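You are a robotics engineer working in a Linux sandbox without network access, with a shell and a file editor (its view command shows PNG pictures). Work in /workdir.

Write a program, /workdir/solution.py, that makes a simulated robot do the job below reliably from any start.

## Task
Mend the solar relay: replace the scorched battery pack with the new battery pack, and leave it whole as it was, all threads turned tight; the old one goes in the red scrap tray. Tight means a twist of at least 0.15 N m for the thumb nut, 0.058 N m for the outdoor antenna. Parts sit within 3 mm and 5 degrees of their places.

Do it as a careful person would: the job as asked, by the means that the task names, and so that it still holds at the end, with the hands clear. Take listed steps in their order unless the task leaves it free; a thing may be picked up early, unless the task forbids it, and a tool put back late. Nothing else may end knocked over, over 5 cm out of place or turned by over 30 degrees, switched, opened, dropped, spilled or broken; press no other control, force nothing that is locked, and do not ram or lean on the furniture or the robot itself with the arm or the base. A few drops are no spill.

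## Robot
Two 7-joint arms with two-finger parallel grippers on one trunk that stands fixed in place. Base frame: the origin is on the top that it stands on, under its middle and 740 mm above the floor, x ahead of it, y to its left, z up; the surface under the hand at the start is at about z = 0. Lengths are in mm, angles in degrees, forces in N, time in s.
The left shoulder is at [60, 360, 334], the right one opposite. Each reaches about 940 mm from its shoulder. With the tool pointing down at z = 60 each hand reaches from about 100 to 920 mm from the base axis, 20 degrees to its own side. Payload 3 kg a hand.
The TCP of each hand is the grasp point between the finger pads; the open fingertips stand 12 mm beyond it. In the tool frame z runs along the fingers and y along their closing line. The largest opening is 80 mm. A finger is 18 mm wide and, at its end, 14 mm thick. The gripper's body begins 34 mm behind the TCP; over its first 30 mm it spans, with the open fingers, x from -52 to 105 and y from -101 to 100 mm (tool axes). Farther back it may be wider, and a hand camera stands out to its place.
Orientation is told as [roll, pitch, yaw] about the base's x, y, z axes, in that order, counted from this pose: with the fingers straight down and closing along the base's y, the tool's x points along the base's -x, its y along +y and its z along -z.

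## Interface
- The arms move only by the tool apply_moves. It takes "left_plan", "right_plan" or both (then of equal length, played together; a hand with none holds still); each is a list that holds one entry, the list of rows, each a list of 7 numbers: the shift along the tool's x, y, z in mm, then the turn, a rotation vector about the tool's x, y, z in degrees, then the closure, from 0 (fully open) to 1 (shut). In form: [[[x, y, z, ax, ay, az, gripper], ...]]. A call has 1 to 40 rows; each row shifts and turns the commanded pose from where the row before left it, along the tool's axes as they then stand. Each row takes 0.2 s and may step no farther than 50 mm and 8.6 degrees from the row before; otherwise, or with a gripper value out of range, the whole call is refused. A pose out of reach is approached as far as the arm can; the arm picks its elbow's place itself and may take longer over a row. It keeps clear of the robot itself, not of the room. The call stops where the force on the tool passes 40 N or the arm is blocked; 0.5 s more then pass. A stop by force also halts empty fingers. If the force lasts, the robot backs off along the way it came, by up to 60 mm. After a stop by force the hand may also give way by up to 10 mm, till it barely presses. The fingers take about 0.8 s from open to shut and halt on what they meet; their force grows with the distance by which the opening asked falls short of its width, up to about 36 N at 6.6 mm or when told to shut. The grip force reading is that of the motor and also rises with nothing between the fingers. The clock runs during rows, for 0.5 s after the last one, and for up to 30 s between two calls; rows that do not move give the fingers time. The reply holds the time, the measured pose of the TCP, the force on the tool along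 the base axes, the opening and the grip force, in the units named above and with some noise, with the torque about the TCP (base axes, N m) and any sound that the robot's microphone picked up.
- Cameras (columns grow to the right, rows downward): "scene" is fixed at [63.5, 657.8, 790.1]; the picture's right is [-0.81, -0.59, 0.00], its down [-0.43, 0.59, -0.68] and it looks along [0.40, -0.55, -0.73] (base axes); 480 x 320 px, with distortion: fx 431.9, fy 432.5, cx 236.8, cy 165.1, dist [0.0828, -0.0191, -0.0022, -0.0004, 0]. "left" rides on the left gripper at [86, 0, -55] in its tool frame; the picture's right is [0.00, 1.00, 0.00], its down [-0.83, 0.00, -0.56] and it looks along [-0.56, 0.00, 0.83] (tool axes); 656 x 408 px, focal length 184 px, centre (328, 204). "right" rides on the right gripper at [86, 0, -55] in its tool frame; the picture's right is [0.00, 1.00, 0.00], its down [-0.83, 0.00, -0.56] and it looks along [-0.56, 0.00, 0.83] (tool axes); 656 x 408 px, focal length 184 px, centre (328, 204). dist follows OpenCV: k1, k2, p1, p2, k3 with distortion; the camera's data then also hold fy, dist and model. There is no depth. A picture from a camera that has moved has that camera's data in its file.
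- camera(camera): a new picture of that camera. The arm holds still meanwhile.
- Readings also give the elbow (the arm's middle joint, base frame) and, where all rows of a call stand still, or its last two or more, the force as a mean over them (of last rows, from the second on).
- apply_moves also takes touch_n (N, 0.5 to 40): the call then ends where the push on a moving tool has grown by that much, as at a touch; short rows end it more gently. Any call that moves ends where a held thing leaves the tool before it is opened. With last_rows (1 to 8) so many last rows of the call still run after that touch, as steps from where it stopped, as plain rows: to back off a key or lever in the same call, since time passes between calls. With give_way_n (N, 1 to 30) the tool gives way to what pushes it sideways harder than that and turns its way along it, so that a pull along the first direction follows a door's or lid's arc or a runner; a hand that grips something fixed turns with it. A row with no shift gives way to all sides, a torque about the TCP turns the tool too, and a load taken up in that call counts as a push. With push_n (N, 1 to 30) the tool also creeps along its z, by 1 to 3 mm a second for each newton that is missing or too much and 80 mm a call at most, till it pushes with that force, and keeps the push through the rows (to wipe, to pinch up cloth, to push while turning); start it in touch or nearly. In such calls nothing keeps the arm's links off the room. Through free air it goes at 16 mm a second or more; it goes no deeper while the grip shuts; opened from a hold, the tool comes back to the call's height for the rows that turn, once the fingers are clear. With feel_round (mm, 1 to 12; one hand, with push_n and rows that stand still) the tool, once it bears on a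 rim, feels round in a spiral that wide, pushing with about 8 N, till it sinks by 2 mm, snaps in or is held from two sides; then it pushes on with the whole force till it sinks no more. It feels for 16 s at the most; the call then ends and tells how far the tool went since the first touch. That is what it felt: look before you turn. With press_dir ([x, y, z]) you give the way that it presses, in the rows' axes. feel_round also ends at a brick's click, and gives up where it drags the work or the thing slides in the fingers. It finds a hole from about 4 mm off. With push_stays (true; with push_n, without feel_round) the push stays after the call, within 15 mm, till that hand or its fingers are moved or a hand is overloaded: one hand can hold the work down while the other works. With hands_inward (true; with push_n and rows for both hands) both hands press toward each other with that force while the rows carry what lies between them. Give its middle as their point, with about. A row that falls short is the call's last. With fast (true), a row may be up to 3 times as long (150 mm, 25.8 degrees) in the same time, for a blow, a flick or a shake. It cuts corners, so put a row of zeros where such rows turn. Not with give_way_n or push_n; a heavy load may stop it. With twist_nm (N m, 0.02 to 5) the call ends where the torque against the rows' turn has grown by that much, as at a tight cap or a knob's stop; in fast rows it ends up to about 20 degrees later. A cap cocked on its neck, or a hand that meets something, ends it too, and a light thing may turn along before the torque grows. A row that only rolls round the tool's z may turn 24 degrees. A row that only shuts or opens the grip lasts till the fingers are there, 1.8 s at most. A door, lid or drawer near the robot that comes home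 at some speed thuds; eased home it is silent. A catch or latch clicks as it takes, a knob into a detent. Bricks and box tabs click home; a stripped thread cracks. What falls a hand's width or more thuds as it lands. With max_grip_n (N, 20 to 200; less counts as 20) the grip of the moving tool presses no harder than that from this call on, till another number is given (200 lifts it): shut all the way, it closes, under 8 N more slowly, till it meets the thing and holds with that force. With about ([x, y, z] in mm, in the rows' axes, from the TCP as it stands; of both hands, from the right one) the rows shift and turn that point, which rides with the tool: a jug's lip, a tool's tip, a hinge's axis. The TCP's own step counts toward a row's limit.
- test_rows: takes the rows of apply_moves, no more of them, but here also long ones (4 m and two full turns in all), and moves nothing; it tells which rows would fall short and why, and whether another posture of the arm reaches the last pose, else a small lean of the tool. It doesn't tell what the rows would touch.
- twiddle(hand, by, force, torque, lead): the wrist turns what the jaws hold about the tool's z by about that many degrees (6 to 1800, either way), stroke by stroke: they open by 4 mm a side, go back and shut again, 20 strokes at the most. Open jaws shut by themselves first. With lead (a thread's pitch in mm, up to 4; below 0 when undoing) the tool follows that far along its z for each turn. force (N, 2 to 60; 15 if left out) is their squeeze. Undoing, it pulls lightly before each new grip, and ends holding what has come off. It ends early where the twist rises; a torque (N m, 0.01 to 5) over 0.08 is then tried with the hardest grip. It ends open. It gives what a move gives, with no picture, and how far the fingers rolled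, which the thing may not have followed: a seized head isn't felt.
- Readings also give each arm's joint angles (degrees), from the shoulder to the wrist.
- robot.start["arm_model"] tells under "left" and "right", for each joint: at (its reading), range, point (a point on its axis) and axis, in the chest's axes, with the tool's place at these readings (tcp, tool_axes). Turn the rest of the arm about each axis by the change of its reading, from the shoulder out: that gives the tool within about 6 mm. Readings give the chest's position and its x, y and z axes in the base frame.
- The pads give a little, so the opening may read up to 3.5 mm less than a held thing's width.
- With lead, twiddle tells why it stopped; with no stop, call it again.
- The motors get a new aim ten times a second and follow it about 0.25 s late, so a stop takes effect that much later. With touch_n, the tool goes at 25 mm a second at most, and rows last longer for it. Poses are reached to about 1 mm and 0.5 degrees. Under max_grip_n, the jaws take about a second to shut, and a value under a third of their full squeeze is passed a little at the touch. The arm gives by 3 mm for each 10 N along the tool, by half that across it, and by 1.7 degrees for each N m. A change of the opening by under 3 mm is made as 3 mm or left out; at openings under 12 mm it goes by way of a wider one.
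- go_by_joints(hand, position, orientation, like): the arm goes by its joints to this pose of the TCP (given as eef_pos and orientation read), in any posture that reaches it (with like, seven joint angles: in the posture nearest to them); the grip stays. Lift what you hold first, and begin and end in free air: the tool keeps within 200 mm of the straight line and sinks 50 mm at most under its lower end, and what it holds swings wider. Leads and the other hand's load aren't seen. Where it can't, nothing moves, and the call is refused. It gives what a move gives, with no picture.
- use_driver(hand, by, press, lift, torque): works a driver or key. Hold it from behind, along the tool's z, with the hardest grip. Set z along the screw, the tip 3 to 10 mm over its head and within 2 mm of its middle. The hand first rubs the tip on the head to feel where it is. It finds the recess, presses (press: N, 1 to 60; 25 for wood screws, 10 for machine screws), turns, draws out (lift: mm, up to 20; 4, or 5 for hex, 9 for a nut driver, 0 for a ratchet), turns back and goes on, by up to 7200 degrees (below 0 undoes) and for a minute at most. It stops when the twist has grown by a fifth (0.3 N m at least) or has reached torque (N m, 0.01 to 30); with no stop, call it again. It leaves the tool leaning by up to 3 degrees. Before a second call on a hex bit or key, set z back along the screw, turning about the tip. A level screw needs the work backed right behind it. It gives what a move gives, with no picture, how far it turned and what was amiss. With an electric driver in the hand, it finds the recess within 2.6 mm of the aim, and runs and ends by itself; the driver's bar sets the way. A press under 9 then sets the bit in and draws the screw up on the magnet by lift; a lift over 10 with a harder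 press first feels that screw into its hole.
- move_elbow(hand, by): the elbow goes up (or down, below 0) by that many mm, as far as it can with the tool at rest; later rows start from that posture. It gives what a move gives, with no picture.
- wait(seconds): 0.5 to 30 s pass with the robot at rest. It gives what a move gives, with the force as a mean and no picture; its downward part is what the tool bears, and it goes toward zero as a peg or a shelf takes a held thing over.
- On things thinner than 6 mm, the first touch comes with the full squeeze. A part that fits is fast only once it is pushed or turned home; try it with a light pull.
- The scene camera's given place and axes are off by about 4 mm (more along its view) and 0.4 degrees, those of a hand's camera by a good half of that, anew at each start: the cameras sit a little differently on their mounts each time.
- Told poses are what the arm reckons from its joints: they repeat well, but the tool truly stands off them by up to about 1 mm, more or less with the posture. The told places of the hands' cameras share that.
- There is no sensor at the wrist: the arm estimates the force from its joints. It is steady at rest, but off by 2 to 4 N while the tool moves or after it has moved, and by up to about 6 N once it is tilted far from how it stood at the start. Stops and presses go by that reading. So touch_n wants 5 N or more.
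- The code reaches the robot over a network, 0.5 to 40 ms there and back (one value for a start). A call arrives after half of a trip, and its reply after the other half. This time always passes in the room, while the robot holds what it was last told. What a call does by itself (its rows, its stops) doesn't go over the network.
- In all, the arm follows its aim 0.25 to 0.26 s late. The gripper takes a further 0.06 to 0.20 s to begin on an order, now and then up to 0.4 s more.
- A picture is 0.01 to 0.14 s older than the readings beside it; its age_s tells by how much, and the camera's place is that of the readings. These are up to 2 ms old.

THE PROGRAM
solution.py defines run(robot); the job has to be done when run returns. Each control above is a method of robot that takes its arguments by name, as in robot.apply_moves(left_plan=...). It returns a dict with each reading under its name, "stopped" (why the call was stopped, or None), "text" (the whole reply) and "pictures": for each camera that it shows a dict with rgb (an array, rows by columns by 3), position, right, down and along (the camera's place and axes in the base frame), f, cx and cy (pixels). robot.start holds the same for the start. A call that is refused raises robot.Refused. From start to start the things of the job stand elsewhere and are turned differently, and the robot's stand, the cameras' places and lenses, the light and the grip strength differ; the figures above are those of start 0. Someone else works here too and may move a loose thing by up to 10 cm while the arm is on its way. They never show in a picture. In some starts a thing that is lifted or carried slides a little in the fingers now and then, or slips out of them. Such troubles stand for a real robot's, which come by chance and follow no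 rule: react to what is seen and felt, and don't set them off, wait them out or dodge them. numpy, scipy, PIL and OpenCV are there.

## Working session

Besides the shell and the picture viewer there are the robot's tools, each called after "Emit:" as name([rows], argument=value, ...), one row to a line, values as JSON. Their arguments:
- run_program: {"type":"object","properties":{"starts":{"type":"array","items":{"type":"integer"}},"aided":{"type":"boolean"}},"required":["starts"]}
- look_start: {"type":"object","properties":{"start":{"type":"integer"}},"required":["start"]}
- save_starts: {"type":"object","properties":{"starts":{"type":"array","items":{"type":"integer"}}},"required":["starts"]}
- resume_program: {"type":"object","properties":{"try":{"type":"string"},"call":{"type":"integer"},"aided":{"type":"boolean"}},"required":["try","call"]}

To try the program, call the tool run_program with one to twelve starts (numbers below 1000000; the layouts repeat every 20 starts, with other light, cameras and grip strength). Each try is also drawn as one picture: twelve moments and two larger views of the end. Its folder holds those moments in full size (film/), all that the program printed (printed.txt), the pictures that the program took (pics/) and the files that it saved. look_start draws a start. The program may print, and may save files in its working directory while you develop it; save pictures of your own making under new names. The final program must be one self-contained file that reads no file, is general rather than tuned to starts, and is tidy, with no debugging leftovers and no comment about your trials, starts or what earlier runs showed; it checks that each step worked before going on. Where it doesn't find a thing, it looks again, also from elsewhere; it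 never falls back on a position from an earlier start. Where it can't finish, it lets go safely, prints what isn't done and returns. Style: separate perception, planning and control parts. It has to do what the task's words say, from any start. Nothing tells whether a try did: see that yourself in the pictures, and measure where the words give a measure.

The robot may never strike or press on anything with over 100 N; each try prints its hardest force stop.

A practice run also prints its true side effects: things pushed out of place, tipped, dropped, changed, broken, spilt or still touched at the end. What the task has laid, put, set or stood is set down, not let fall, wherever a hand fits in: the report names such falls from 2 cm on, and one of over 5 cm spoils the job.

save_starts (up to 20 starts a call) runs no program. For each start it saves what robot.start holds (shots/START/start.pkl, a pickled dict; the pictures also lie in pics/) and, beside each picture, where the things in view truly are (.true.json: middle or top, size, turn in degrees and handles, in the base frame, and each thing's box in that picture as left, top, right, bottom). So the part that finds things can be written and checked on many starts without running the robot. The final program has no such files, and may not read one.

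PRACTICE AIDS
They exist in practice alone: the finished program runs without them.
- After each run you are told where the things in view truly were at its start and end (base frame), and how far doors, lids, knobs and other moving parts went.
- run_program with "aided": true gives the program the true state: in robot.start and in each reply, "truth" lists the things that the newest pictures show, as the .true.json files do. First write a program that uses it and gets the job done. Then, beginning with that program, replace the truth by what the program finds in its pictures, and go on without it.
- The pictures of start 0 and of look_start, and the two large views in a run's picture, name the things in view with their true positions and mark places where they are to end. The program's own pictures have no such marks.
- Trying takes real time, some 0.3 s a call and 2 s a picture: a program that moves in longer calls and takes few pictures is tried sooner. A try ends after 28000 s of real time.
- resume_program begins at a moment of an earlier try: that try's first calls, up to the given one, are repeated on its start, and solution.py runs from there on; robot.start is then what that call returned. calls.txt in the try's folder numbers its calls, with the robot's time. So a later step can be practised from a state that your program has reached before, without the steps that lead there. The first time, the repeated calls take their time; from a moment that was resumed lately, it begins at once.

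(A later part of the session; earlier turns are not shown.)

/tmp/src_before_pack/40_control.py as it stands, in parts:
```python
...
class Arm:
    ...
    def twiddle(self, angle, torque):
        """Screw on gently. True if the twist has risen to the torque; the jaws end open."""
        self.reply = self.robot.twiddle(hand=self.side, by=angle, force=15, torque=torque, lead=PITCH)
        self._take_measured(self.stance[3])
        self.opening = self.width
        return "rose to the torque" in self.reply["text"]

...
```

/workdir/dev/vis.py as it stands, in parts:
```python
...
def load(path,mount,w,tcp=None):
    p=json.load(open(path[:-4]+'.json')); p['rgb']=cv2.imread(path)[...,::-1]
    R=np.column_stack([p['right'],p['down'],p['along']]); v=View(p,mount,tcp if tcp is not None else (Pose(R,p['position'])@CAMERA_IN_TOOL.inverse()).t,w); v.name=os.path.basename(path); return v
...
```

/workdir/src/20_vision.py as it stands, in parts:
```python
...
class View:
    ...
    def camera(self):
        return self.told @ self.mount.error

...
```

View /workdir/pics/m.png

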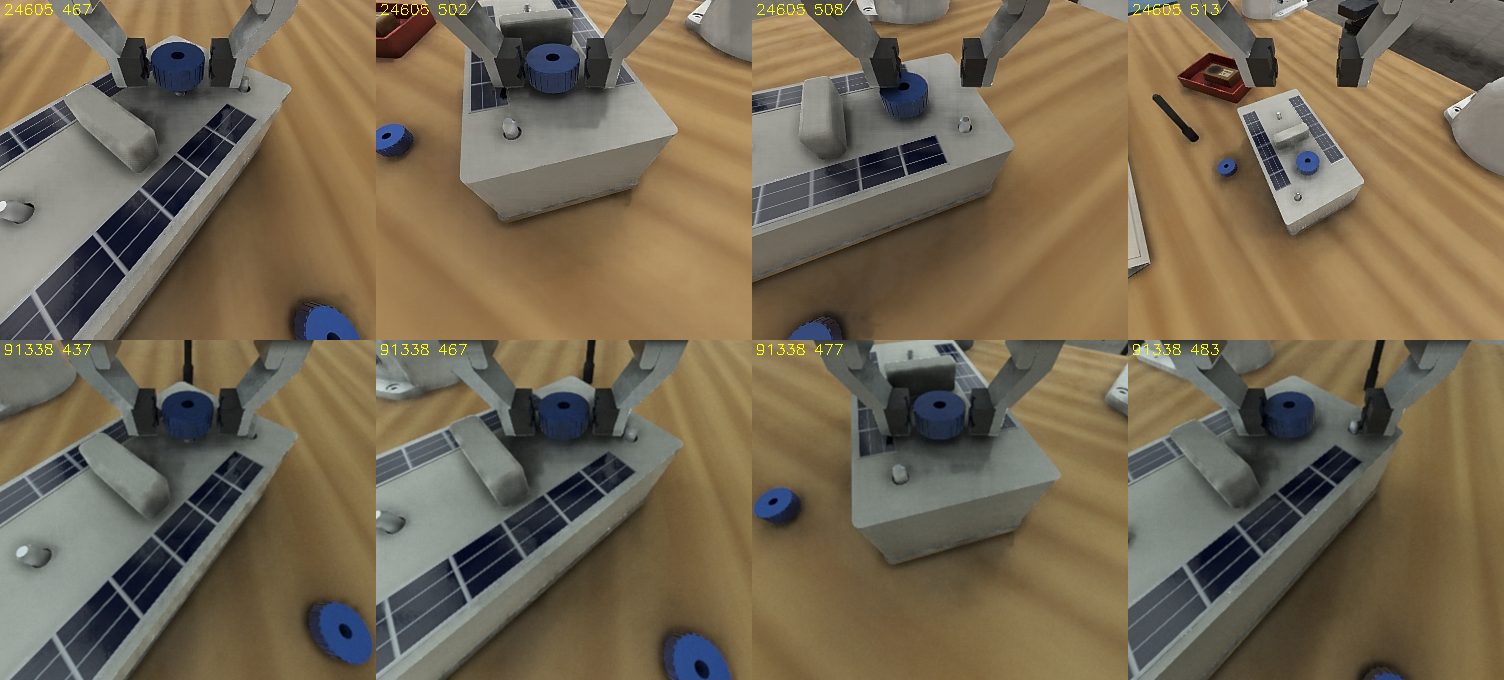

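```bash
cd /workdir; cat > solution.py <<'E'
def show(r):
    print(r['text'].replace('\n',' | ')[:30], [r[k] for k in ('clock','right_eef_pos','right_orientation','right_grip_width','right_contact_force','right_wrist_torque','right_joint angles')], r.get('stopped'), [l for l in r['text'].split('\n') if not l.startswith(('clock','left','right_','chest'))])
def run(robot):
    show(robot.start)
    r=robot.twiddle(hand='right',by=700,force=15,torque=0.18,lead=1.0); show(r)
    robot.camera(camera='right')
E
grep -h " tw [rl] " runs/0[4-6]*/log.txt | sed 's/.*lead=1.0//; s/stops so far: [0-9]*, the hardest at [0-9]* N//; s/fingers rolled: [0-9.]* strokes: [0-9]*//' | sort | uniq -c; grep -H " tw [rl] .*force on the tool" runs/0[3-6]*/log.txt | cut -c1-140
```

```text
      6    stopped: the twist at the wrist rose to the torque asked for
      1   stopped: it turns too hard, or the strokes slip, at about 0.11 N m
      1   stopped: it turns too hard, or the strokes slip, at about 0.15 N m
      5   stopped: the jaws are shut, and hold nothing
    271   stopped: the twist at the wrist rose to the torque asked for
      3  head pan, tilt: [-25.3, 66.3]  stopped: the twist at the wrist rose to the torque asked for
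      1  stopped: the force on the tool changed by as much as was asked; the commanded pose is now the measured one 
runs/063_start5118/log.txt:#406 tw r 670.4 286.6 153.0 97.7 | -0.6 0.0 111.8 F -0.9 -1.5 2.6 T -0.01 w 80.2 J 13 -38 by=700 force=15 torqu=0
```

Emit:
resume_program(try="runs/071_start24605", call=457)

```text
start 24605: the program ran to its end; ended at 729 s after 2 calls; force stops 0; side effects: re cover is still touched; picture: runs/072_start24605/film.png
truly, at the start (base frame, mm): relay base middle [333.0, 184.0, 38.0], turned -135.0 degrees; solar cover middle [333.0, 184.0, 47.0], turned -135.0 degrees; new battery pack middle [520.0, 317.0, 10.0], turned 76.0 degrees; thumb nut middle [364.0, 215.0, 75.0], turned -135.0 degrees; thumb nut middle [302.0, 153.0, 75.0], turned -135.0 degrees; outdoor antenna middle [401.0, 215.0, 115.0], turned -135.0 degrees; red scrap tray top [332.0, -108.0, 4.0], turned -65.0 degrees; leaflet middle [629.0, -72.0, 133.0], turned -96.0 degrees; red scrap tray middle [332.0, -108.0, 12.0], turned -65.0 degrees
truly, at the end (base frame, mm): relay base middle [346.0, 160.0, 38.0], turned -104.0 degrees; solar cover middle [346.0, 161.0, 47.0], turned -104.0 degrees; new battery pack middle [346.0, 160.0, 20.0], turned -104.0 degrees; thumb nut middle [357.0, 203.0, 75.0], turned -154.0 degrees; thumb nut middle [428.0, 100.0, 8.0], turned 164.0 degrees; outdoor antenna middle [444.0, 3.0, 48.0], turned 32.0 degrees; scorched battery pack middle [332.0, -107.0, 14.0], turned -65.0 degrees; red scrap tray top [332.0, -108.0, 4.0], turned -65.0 degrees; red scrap tray middle [332.0, -108.0, 12.0], turned -65.0 degrees; leaflet middle [629.0, -72.0, 133.0], turned -96.0 degrees
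clock: 684.1 | left_eef_pos: [ [684.1, [364.5, 217.9, 82.6], [0.0, -0.1, 106.7], 31.8, [1.3, 0.8, -1.5], [-0.03, 0.37, 0.02], [73.1, 38.2, -11.7, 103.0, 11.5, 39.9, -51.7]] None ["right joints allow a turn about the tool's z of: [190.0, -190.0]"]
clock: 729.3 | left_eef_pos: [ [729.3, [363.0, 216.7, 97.2], [0.0, 0.3, 146.2], 80.0, [0.1, 0.9, -0.7], [-0.19, 0.38, 0.11], [47.0, 37.1, 16.6, 103.4, -15.5, 41.8, -74.1]] the force on the tool changed by as much as was asked; the commanded pose is now the measured one ['stopped: the force on the tool changed by as much as was asked; the commanded pose is now the measured one', 'fingers rolled: 232.0', 'strokes: 4']
```

```bash
cd /workdir; sed -n 486,530p runs/071_start24605/calls.txt | awk '{printf "%s %s %s; ",$1,$2,substr($4,1,3)}'; echo; python3 - <<'E'
import json,glob,os,numpy as np
for d in ('24605','91338'):
    fs=sorted(glob.glob(f'runs/071_start{d}/pics/*.json'),key=lambda f:int(os.path.basename(f).split('_')[0]))
    lo={'24605':502,'91338':477}[d]
    print(d,[(os.path.basename(f)[:3],*np.round(json.load(open(f))['position']).astype(int).tolist()) for f in fs if lo<=int(os.path.basename(f)[:3])][:34])
E
grep -h -B3 -A0 " tw [rl] " runs/063_start510[1-4]/log.txt | grep "^#" | cut -c1-200 | head -24; grep -h " tw [rl] " runs/0[4-6]*/log.txt | sed 's/.*torqu=\([0-9.]*\).*rolled: \([0-9.]*\).*/\1 \2/' | sort -k1,1 -k2,2n | awk '{a[$1]=a[$1]" "int($2)}END{for(k in a)print k,a[k]}'
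```

```text
486 767.6 cam; 487 769.0 app; 488 770.3 app; 489 770.3 cam; 490 771.5 app; 491 771.6 tes; 492 777.7 app; 493 777.7 cam; 494 778.2 tes; 495 780.8 app; 496 780.8 cam; 497 780.9 tes; 498 784.7 app; 499 784.7 cam; 500 784.8 tes; 501 788.5 app; 502 788.5 cam; 503 790.8 tes; 504 792.7 app; 505 792.7 cam; 506 792.8 tes; 507 794.6 app; 508 795.9 app; 509 795.9 tes; 510 797.6 app; 511 797.6 cam; 512 797.7 tes; 513 799.6 app; 514 801.0 app; 515 801.0 tes; 516 802.9 app; 517 802.9 cam; 518 803.0 tes; 519 806.8 app; 520 806.8 cam; 521 806.9 tes; 522 809.0 app; 523 810.5 app; 524 810.5 tes; 525 813.0 app; 526 813.0 cam; 527 813.1 tes; 528 815.0 app; 529 816.3 app; 530 816.3 tes; 
24605 [('502', 437, 260, 137), ('508', 433, 171, 152), ('513', 423, 279, 264), ('516', 389, 135, 264), ('519', 280, 236, 264), ('522', 272, 224, 219), ('525', 382, 123, 220), ('528', 414, 267, 220), ('531', 285, 252, 180), ('534', 284, 250, 135), ('538', 283, 249, 138), ('542', 440, 184, 157), ('545', 408, 223, 265), ('548', 373, 78, 264), ('551', 265, 181, 263), ('554', 303, 39, 264), ('560', 302, 43, 263), ('566', 306, 46, 263), ('569', 389, -76, 265), ('576', 459, 64, 265), ('582', 459, 68, 265), ('588', 458, 68, 264), ('591', 394, -65, 264), ('594', 312, 59, 264), ('597', 439, 185, 157), ('600', 408, 222, 264), ('603', 372, 78, 264), ('606', 265, 182, 264), ('610', 304, 38, 264), ('613', 385, -85, 264), ('619', 451, 51, 264), ('625', 450, 51, 264), ('631', 451, 52, 265), ('634', 386, -81, 264)]
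91338 [('477', 363, 194, 136), ('483', 320, 73, 137), ('488', 308, 72, 137), ('493', 193, 166, 264), ('496', 308, 72, 264), ('500', 330, 220, 264), ('503', 452, 48, 266), ('506', 386, -85, 264), ('510', 304, 38, 265), ('513', 226, 88, 221), ('516', 330, -18, 220), ('519', 369, 125, 220), ('522', 445, 95, 265), ('525', 387, -41, 264), ('528', 298, 78, 264), ('531', 226, 87, 220), ('534', 330, -18, 220), ('537', 370, 125, 219), ('540', 385, 348, 265), ('544', 365, 201, 265), ('547', 247, 293, 264), ('550', 248, 293, 192), ('553', 364, 201, 192), ('556', 385, 348, 192), ('559', 323, -21, 180), ('572', 187, 8, 264), ('578', 186, 11, 263), ('585', 185, 14, 264), ('591', 185, 14, 264), ('597', 185, 15, 264), ('603', 186, 16, 264), ('609', 185, 16, 263), ('615', 186, 16, 263), ('621', 185, 16, 263)]
#414 ap r 625.1 245.9 149.1 82.9 | 0.1 0.0 -144.7 F -0.2 1.1 -0.6 T 0.03 w 31.9 J 48 -115
#415 ap r 626.6 246.1 149.1 83.4 | 0.1 0.1 114.4 F -0.4 0.0 -0.4 T -0.03 w 31.9 J 31 -25
#416 tw r 652.7 245.7 149.8 84.1 | 0.1 0.0 100.3 F -1.38 0.72 -0.19 T 0.04 w 38.8 J 12 -24 by=700 force=15 torqu=0.18 lead=1.0 fingers rolled: 234.0 strokes: 4 stopped: the twist at the wrist rose to 
#472 ap r 742.7 213.1 68.2 82.3 | 0.2 0.2 -143.9 F 0.4 0.9 -0.4 T 0.0 w 31.9 J 29 -130
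#473 ap r 744.4 213.2 68.5 81.8 | 0.1 0.4 114.9 F -0.1 1.9 0.0 T -0.03 w 31.9 J 11 -39
#474 tw r 771.6 212.5 67.2 80.5 | 0.0 0.1 94.4 F 0.45 1.61 0.89 T -0.09 w 39.1 J 6 -21 by=700 force=15 torqu=0.18 lead=1.0 fingers rolled: 235.0 strokes: 4 stopped: the twist at the wrist rose to the 
#521 ap r 837.5 283.1 161.9 138.7 | -0.1 0.1 159.6 F 0.6 0.6 -0.8 T -0.04 w 22.4 J 19 -85
#522 ap r 838.7 284.3 161.9 138.4 | 0.2 -0.2 111.4 F -1.1 0.8 -0.2 T 0.01 w 22.4 J 10 -41
#523 tw r 863.5 283.8 161.1 137.8 | 0.0 0.2 106.7 F -0.08 1.12 -0.65 T -0.02 w 17.7 J 17 -33 by=700 force=15 torqu=0.088 lead=1.0 fingers rolled: 225.0 strokes: 4 stopped: the twist at the wrist rose 
#423 ap r 644.7 306.7 87.6 82.4 | 0.0 0.0 -145.1 F -0.4 0.3 -0.7 T -0.07 w 32.4 J 37 -131
#424 ap r 646.3 307.0 87.5 83.1 | 0.2 -0.3 105.7 F -0.1 -1.4 0.1 T -0.19 w 32.4 J 18 -35
#425 tw r 672.8 307.3 87.2 82.5 | 0.1 0.2 118.1 F 1.06 -0.56 -0.02 T -0.23 w 38.2 J 14 -48 by=700 force=15 torqu=0.18 lead=1.0 fingers rolled: 209.0 strokes: 4 stopped: the twist at the wrist rose to 
#481 ap r 764.3 250.3 22.1 82.3 | 0.0 0.0 -146.1 F 1.3 0.5 -0.4 T 0.04 w 32.4 J 35 -133
#482 ap r 765.9 249.7 21.9 82.6 | 0.1 -0.3 108.1 F -1.8 0.1 -1.1 T -0.07 w 32.4 J 18 -37
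#483 tw r 792.6 250.0 20.4 80.9 | 0.0 0.1 116.9 F -1.16 -0.35 1.18 T -0.18 w 38.1 J -3 -55 by=700 force=15 torqu=0.18 lead=1.0 fingers rolled: 218.0 strokes: 4 stopped: the twist at the wrist rose to 
#523 ap r 849.3 343.7 90.5 138.5 | 0.2 0.1 156.9 F 1.3 1.2 -1.0 T -0.2 w 21.6 J 6 -97
#524 ap r 850.4 343.2 90.9 138.1 | -0.2 0.2 102.6 F 1.3 1.1 0.7 T -0.1 w 21.6 J 0 -44
#525 tw r 876.1 344.4 90.6 137.6 | -0.2 0.0 110.4 F 0.17 1.76 -0.48 T 0.0 w 17.7 J -2 -53 by=700 force=15 torqu=0.088 lead=1.0 fingers rolled: 209.0 strokes: 4 stopped: the twist at the wrist rose to 
#436 ap r 644.3 169.5 168.5 82.5 | 0.0 -0.1 -132.1 F -0.3 -0.2 -0.2 T 0.05 w 32.2 J 36 -127
#437 ap r 646.1 169.5 168.0 82.3 | -0.1 0.0 123.3 F 1.0 1.5 0.4 T -0.08 w 32.2 J 16 -35
#438 tw r 672.7 169.6 169.8 82.0 | 0.0 0.1 131.3 F -0.39 0.61 -1.23 T -0.06 w 38.0 J 24 -38 by=700 force=15 torqu=0.18 lead=1.0 fingers rolled: 224.0 strokes: 4 stopped: the twist at the wrist rose to
#499 ap r 771.5 198.1 87.8 82.4 | 0.0 0.0 -131.1 F 1.7 1.1 -0.9 T -0.01 w 32.2 J 46 -129
#500 ap r 773.2 198.6 88.1 82.1 | 0.0 0.2 117.6 F 1.6 0.0 0.0 T -0.07 w 32.2 J 27 -30
#501 tw r 800.0 199.6 87.5 81.5 | 0.0 0.2 122.2 F 1.32 -1.15 0.59 T 0.04 w 38.4 J 12 -43 by=700 force=15 torqu=0.18 lead=1.0 fingers rolled: 235.0 strokes: 4 stopped: the twist at the wrist rose to th
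0.18  0 0 0 0 0 2 2 2 2 2 17 17 48 180 205 208 208 208 209 209 209 209 209 209 209 209 209 209 209 209 209 209 209 209 209 209 209 209 209 209 209 209 209 209 209 209 209 209 209 210 210 210 210 216 216 216 216 216 218 218 218 218 218 219 219 219 219 219 219 219 219 219 219 219 219 219 219 219 219 219 219 219 219 219 219 219 219 219 219 219 219 219 220 220 220 220 220 220 220 220 220 220 221 221 221 221 224 224 225 225 225 225 225 225 225 225 225 225 225 230 230 230 230 230 230 230 231 233 233 234 234 234 234 234 234 234 234 234 234 234 234 234 234 234 235 235 235 235 235 235 235 235 235 235 235 235 235 235 235 235 235 235 235 235 235 235 235 235 235 235 235 235 235 235 235 235 235 235 235 235 236 237 239 241 241 241 242 245 245 246 246 246 253 253 312 595
0.088  2 206 209 209 209 209 209 209 209 209 209 209 209 209 209 209 209 209 209 210 210 210 210 210 215 215 215 216 216 216 216 216 216 217 217 217 220 220 220 220 221 221 221 221 221 221 221 222 225 225 225 225 225 225 225 225 225 225 225 225 225 226 226 226 228 228 230 230 230 231 231 231 231 231 231 231 232 234 235 235 235 236 237 272 272 282 282 286 297 297 302 302
```

```bash
cd /workdir; cat > solution.py <<'E'
def run(robot):
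    def mv(rows,**g):
        r=robot.apply_moves(right_plan=[rows],**g)
        print(r['clock'],r['right_eef_pos'][2],r['right_orientation'][2],'T',r['right_wrist_torque'][2],'F',r['right_contact_force'],'w',r['right_grip_width'],g,(r['stopped'] or '')[:110])
        return r
    def roll(a,step,c,**g):
        n=round(abs(a)/step); return mv([[0,0,a/n/360*c**4,0,0,a/n,c]]*n,**g)
    roll(-92,23,0.6); roll(4,2,0.6); mv([[0]*6+[1]])
    roll(30,3,1,twist_nm=0.05)
    roll(30,3,1,twist_nm=0.05)
    roll(30,3,1,twist_nm=0.05)
    roll(60,3,1,twist_nm=0.08)
    r=roll(90,3,1,twist_nm=0.08)
    mv([[0]*6+[1]]*3)
    mv([[0]*6+[0.6]])
    mv([[0]*6+[1]]); roll(11,2,1); mv([[0]*6+[0.6]])
    robot.camera(camera='right')
E
```

```text
(no output)
```

Emit:
resume_program(try="runs/071_start24605", call=457)

```text
start 24605: the program ran to its end; ended at 703 s after 14 calls; force stops 0; side effects: none; picture: runs/073_start24605/film.png
truly, at the start (base frame, mm): relay base middle [333.0, 184.0, 38.0], turned -135.0 degrees; solar cover middle [333.0, 184.0, 47.0], turned -135.0 degrees; new battery pack middle [520.0, 317.0, 10.0], turned 76.0 degrees; thumb nut middle [364.0, 215.0, 75.0], turned -135.0 degrees; thumb nut middle [302.0, 153.0, 75.0], turned -135.0 degrees; outdoor antenna middle [401.0, 215.0, 115.0], turned -135.0 degrees; red scrap tray top [332.0, -108.0, 4.0], turned -65.0 degrees; leaflet middle [629.0, -72.0, 133.0], turned -96.0 degrees; red scrap tray middle [332.0, -108.0, 12.0], turned -65.0 degrees
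truly, at the end (base frame, mm): relay base middle [333.0, 185.0, 38.0], turned -134.0 degrees; solar cover middle [333.0, 186.0, 47.0], turned -134.0 degrees; thumb nut middle [364.0, 217.0, 75.0], turned -61.0 degrees; thumb nut middle [428.0, 100.0, 8.0], turned 164.0 degrees; scorched battery pack middle [332.0, -107.0, 14.0], turned -65.0 degrees; red scrap tray top [332.0, -108.0, 4.0], turned -65.0 degrees; red scrap tray middle [332.0, -108.0, 12.0], turned -65.0 degrees; leaflet middle [629.0, -72.0, 133.0], turned -96.0 degrees
685.4 82.0 -160.4 T -0.1 F [-0.5, 0.6, 1.5] w 31.8 {} 
686.3 82.2 -164.6 T -0.02 F [0.3, 0.7, 0.7] w 31.8 {} 
687.2 82.2 -164.7 T -0.03 F [0.8, -0.6, 0.7] w 24.4 {} 
688.1 82.1 -166.2 T 0.16 F [-0.8, 1.4, -0.8] w 24.4 {'twist_nm': 0.05} stopped in row 2 (right hand): the torque grew by the amount asked; the commanded pose is now the measured one
690.6 82.0 163.8 T -0.04 F [0.0, 1.3, 1.9] w 24.4 {'twist_nm': 0.05} 
691.5 82.0 161.7 T 0.09 F [-2.3, 1.4, 1.4] w 24.4 {'twist_nm': 0.05} stopped in row 3 (right hand): the torque grew by the amount asked; the commanded pose is now the measured one
696.0 81.8 101.9 T -0.01 F [-1.8, -0.7, -1.6] w 24.4 {'twist_nm': 0.08} 
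697.0 81.8 98.5 T 0.1 F [-1.6, 2.1, -0.5] w 24.4 {'twist_nm': 0.08} stopped in row 3 (right hand): the torque grew by the amount asked; the commanded pose is now the measured one
698.1 81.8 98.5 T 0.08 F [-1.5, 2.3, -0.8] w 24.4 {} 
699.0 81.8 98.5 T 0.1 F [-1.4, 2.5, -0.9] w 32.4 {} 
699.9 81.8 98.5 T 0.11 F [-1.3, 2.6, -0.8] w 24.4 {} 
701.6 81.7 87.9 T -0.01 F [-0.4, 2.0, -0.7] w 24.4 {} 
703.0 81.7 87.9 T -0.02 F [-0.7, 2.2, -0.9] w 32.4 {}
```

```bash
cd /workdir; cat > solution.py <<'E'
def run(robot):
    def mv(rows,**g): return robot.apply_moves(right_plan=[rows],**g)
    def roll(a,step,c,**g):
        n=round(abs(a)/step); return mv([[0,0,a/n/360*c**4,0,0,a/n,c]]*n,**g)
    roll(-115,23,0.6); tot=0; out=[]
    for k,a in enumerate([12]*19+[6,6,4,4,12]):
        if k in (5,10): mv([[0.7,-0.7,0,0,0,0,0.6]])
        if k==15: mv([[-1,1,0,0,0,0,0.6]])
        mv([[0]*6+[1]]); r=roll(a,2,1); s=mv([[0]*6+[0.6]]); tot+=a
        out.append(f"{tot}:{r['right_wrist_torque'][2]-s['right_wrist_torque'][2]:.2f}({s['right_wrist_torque'][2]:.2f})")
    print(*out, s['clock'])
    robot.camera(camera='right')
E
```

```text
(no output)
```

Emit:
resume_program(try="runs/071_start24605", call=457)

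```text
start 24605: the program ran to its end; ended at 778 s after 77 calls; force stops 0; side effects: none; picture: runs/074_start24605/film.png
truly, at the start (base frame, mm): relay base middle [333.0, 184.0, 38.0], turned -135.0 degrees; solar cover middle [333.0, 184.0, 47.0], turned -135.0 degrees; new battery pack middle [520.0, 317.0, 10.0], turned 76.0 degrees; thumb nut middle [364.0, 215.0, 75.0], turned -135.0 degrees; thumb nut middle [302.0, 153.0, 75.0], turned -135.0 degrees; outdoor antenna middle [401.0, 215.0, 115.0], turned -135.0 degrees; red scrap tray top [332.0, -108.0, 4.0], turned -65.0 degrees; leaflet middle [629.0, -72.0, 133.0], turned -96.0 degrees; red scrap tray middle [332.0, -108.0, 12.0], turned -65.0 degrees
truly, at the end (base frame, mm): relay base middle [335.0, 187.0, 38.0], turned -135.0 degrees; solar cover middle [336.0, 187.0, 47.0], turned -135.0 degrees; thumb nut middle [367.0, 218.0, 75.0], turned 160.0 degrees; scorched battery pack middle [332.0, -107.0, 14.0], turned -65.0 degrees; red scrap tray top [332.0, -108.0, 4.0], turned -65.0 degrees; red scrap tray middle [332.0, -108.0, 12.0], turned -65.0 degrees; leaflet middle [629.0, -72.0, 133.0], turned -96.0 degrees
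12:0.05(0.02) 24:0.00(0.04) 36:0.00(0.00) 48:0.03(0.01) 60:-0.01(0.01) 72:0.00(0.01) 84:0.00(0.02) 96:0.05(0.00) 108:0.03(-0.02) 120:0.02(0.04) 132:-0.03(0.14) 144:0.05(0.04) 156:-0.03(-0.01) 168:-0.11(0.14) 180:0.00(0.01) 192:-0.10(0.14) 204:0.02(0.11) 216:0.01(0.03) 228:0.07(0.10) 234:0.18(0.09) 240:0.17(-0.16) 244:0.20(-0.12) 248:0.21(-0.11) 260:0.47(-0.01) 777.6
```

```bash
cd /workdir; cat > dev/tw.py <<'E'
def run(robot):
    def mv(rows,**g): return robot.apply_moves(right_plan=[rows],**g)
    def show(r): print([r[k] for k in ('clock','right_eef_pos','right_orientation','right_grip_width')], [l[:70] for l in r['text'].split('\n') if not l.startswith(('clock','left','right','chest'))])
    mv([[0,0,0,0,0,20.2,0.6]]*3)
    mv([[OFF,0,DZ,0,0,0,0.6]])
    if BACK: mv([[0,0,0,0,0,-BACK/4,0.6]]*4)
    show(robot.twiddle(hand='right',by=700,force=15,torque=0.18,lead=1.0))
    robot.camera(camera='right')
E
(cat dev/tw.py; echo "OFF,DZ,BACK=2,1.5,0") > solution.py
```

```text
(no output)
```

Emit:
resume_program(try="runs/071_start24605", call=457)

```text
start 24605: the program ran to its end; ended at 712 s after 4 calls; force stops 0; side effects: none; picture: runs/075_start24605/film.png
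truly, at the start (base frame, mm): relay base middle [333.0, 184.0, 38.0], turned -135.0 degrees; solar cover middle [333.0, 184.0, 47.0], turned -135.0 degrees; new battery pack middle [520.0, 317.0, 10.0], turned 76.0 degrees; thumb nut middle [364.0, 215.0, 75.0], turned -135.0 degrees; thumb nut middle [302.0, 153.0, 75.0], turned -135.0 degrees; outdoor antenna middle [401.0, 215.0, 115.0], turned -135.0 degrees; red scrap tray top [332.0, -108.0, 4.0], turned -65.0 degrees; leaflet middle [629.0, -72.0, 133.0], turned -96.0 degrees; red scrap tray middle [332.0, -108.0, 12.0], turned -65.0 degrees
truly, at the end (base frame, mm): relay base middle [333.0, 184.0, 38.0], turned -135.0 degrees; short sleeve middle [302.0, 154.0, 41.0], turned 125.0 degrees; radio board middle [333.0, 185.0, 54.0], turned -135.0 degrees; solar cover middle [333.0, 185.0, 47.0], turned -135.0 degrees; thumb nut middle [364.0, 216.0, 75.0], turned 177.0 degrees; thumb nut middle [428.0, 100.0, 8.0], turned 164.0 degrees; outdoor antenna middle [444.0, 3.0, 48.0], turned 32.0 degrees; scorched battery pack middle [332.0, -107.0, 14.0], turned -65.0 degrees; red scrap tray top [332.0, -108.0, 4.0], turned -65.0 degrees; red scrap tray middle [332.0, -108.0, 12.0], turned -65.0 degrees; leaflet middle [629.0, -72.0, 133.0], turned -96.0 degrees
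[711.5, [363.8, 216.5, 80.7], [0.2, 0.0, 42.4], 39.2] ['fingers rolled: 216.0', 'strokes: 4', 'stopped: the twist at the wrist rose to the torque asked for']
```

```bash
cd /workdir; (cat dev/tw.py; echo "OFF,DZ,BACK=2,1.5,80") > solution.py
```

```text
(no output)
```

Emit:
resume_program(try="runs/071_start24605", call=457)

```text
start 24605: the program ran to its end; ended at 713 s after 5 calls; force stops 0; side effects: none; picture: runs/076_start24605/film.png
truly, at the start (base frame, mm): relay base middle [333.0, 184.0, 38.0], turned -135.0 degrees; solar cover middle [333.0, 184.0, 47.0], turned -135.0 degrees; new battery pack middle [520.0, 317.0, 10.0], turned 76.0 degrees; thumb nut middle [364.0, 215.0, 75.0], turned -135.0 degrees; thumb nut middle [302.0, 153.0, 75.0], turned -135.0 degrees; outdoor antenna middle [401.0, 215.0, 115.0], turned -135.0 degrees; red scrap tray top [332.0, -108.0, 4.0], turned -65.0 degrees; leaflet middle [629.0, -72.0, 133.0], turned -96.0 degrees; red scrap tray middle [332.0, -108.0, 12.0], turned -65.0 degrees
truly, at the end (base frame, mm): relay base middle [333.0, 184.0, 38.0], turned -134.0 degrees; solar cover middle [333.0, 183.0, 47.0], turned -134.0 degrees; thumb nut middle [363.0, 216.0, 75.0], turned 176.0 degrees; scorched battery pack middle [332.0, -107.0, 14.0], turned -65.0 degrees; red scrap tray top [332.0, -108.0, 4.0], turned -65.0 degrees; red scrap tray middle [332.0, -108.0, 12.0], turned -65.0 degrees; leaflet middle [629.0, -72.0, 133.0], turned -96.0 degrees
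[712.6, [362.6, 216.5, 79.9], [-0.1, -0.2, 130.9], 38.0] ['fingers rolled: 219.0', 'strokes: 4', 'stopped: the twist at the wrist rose to the torque asked for']
```

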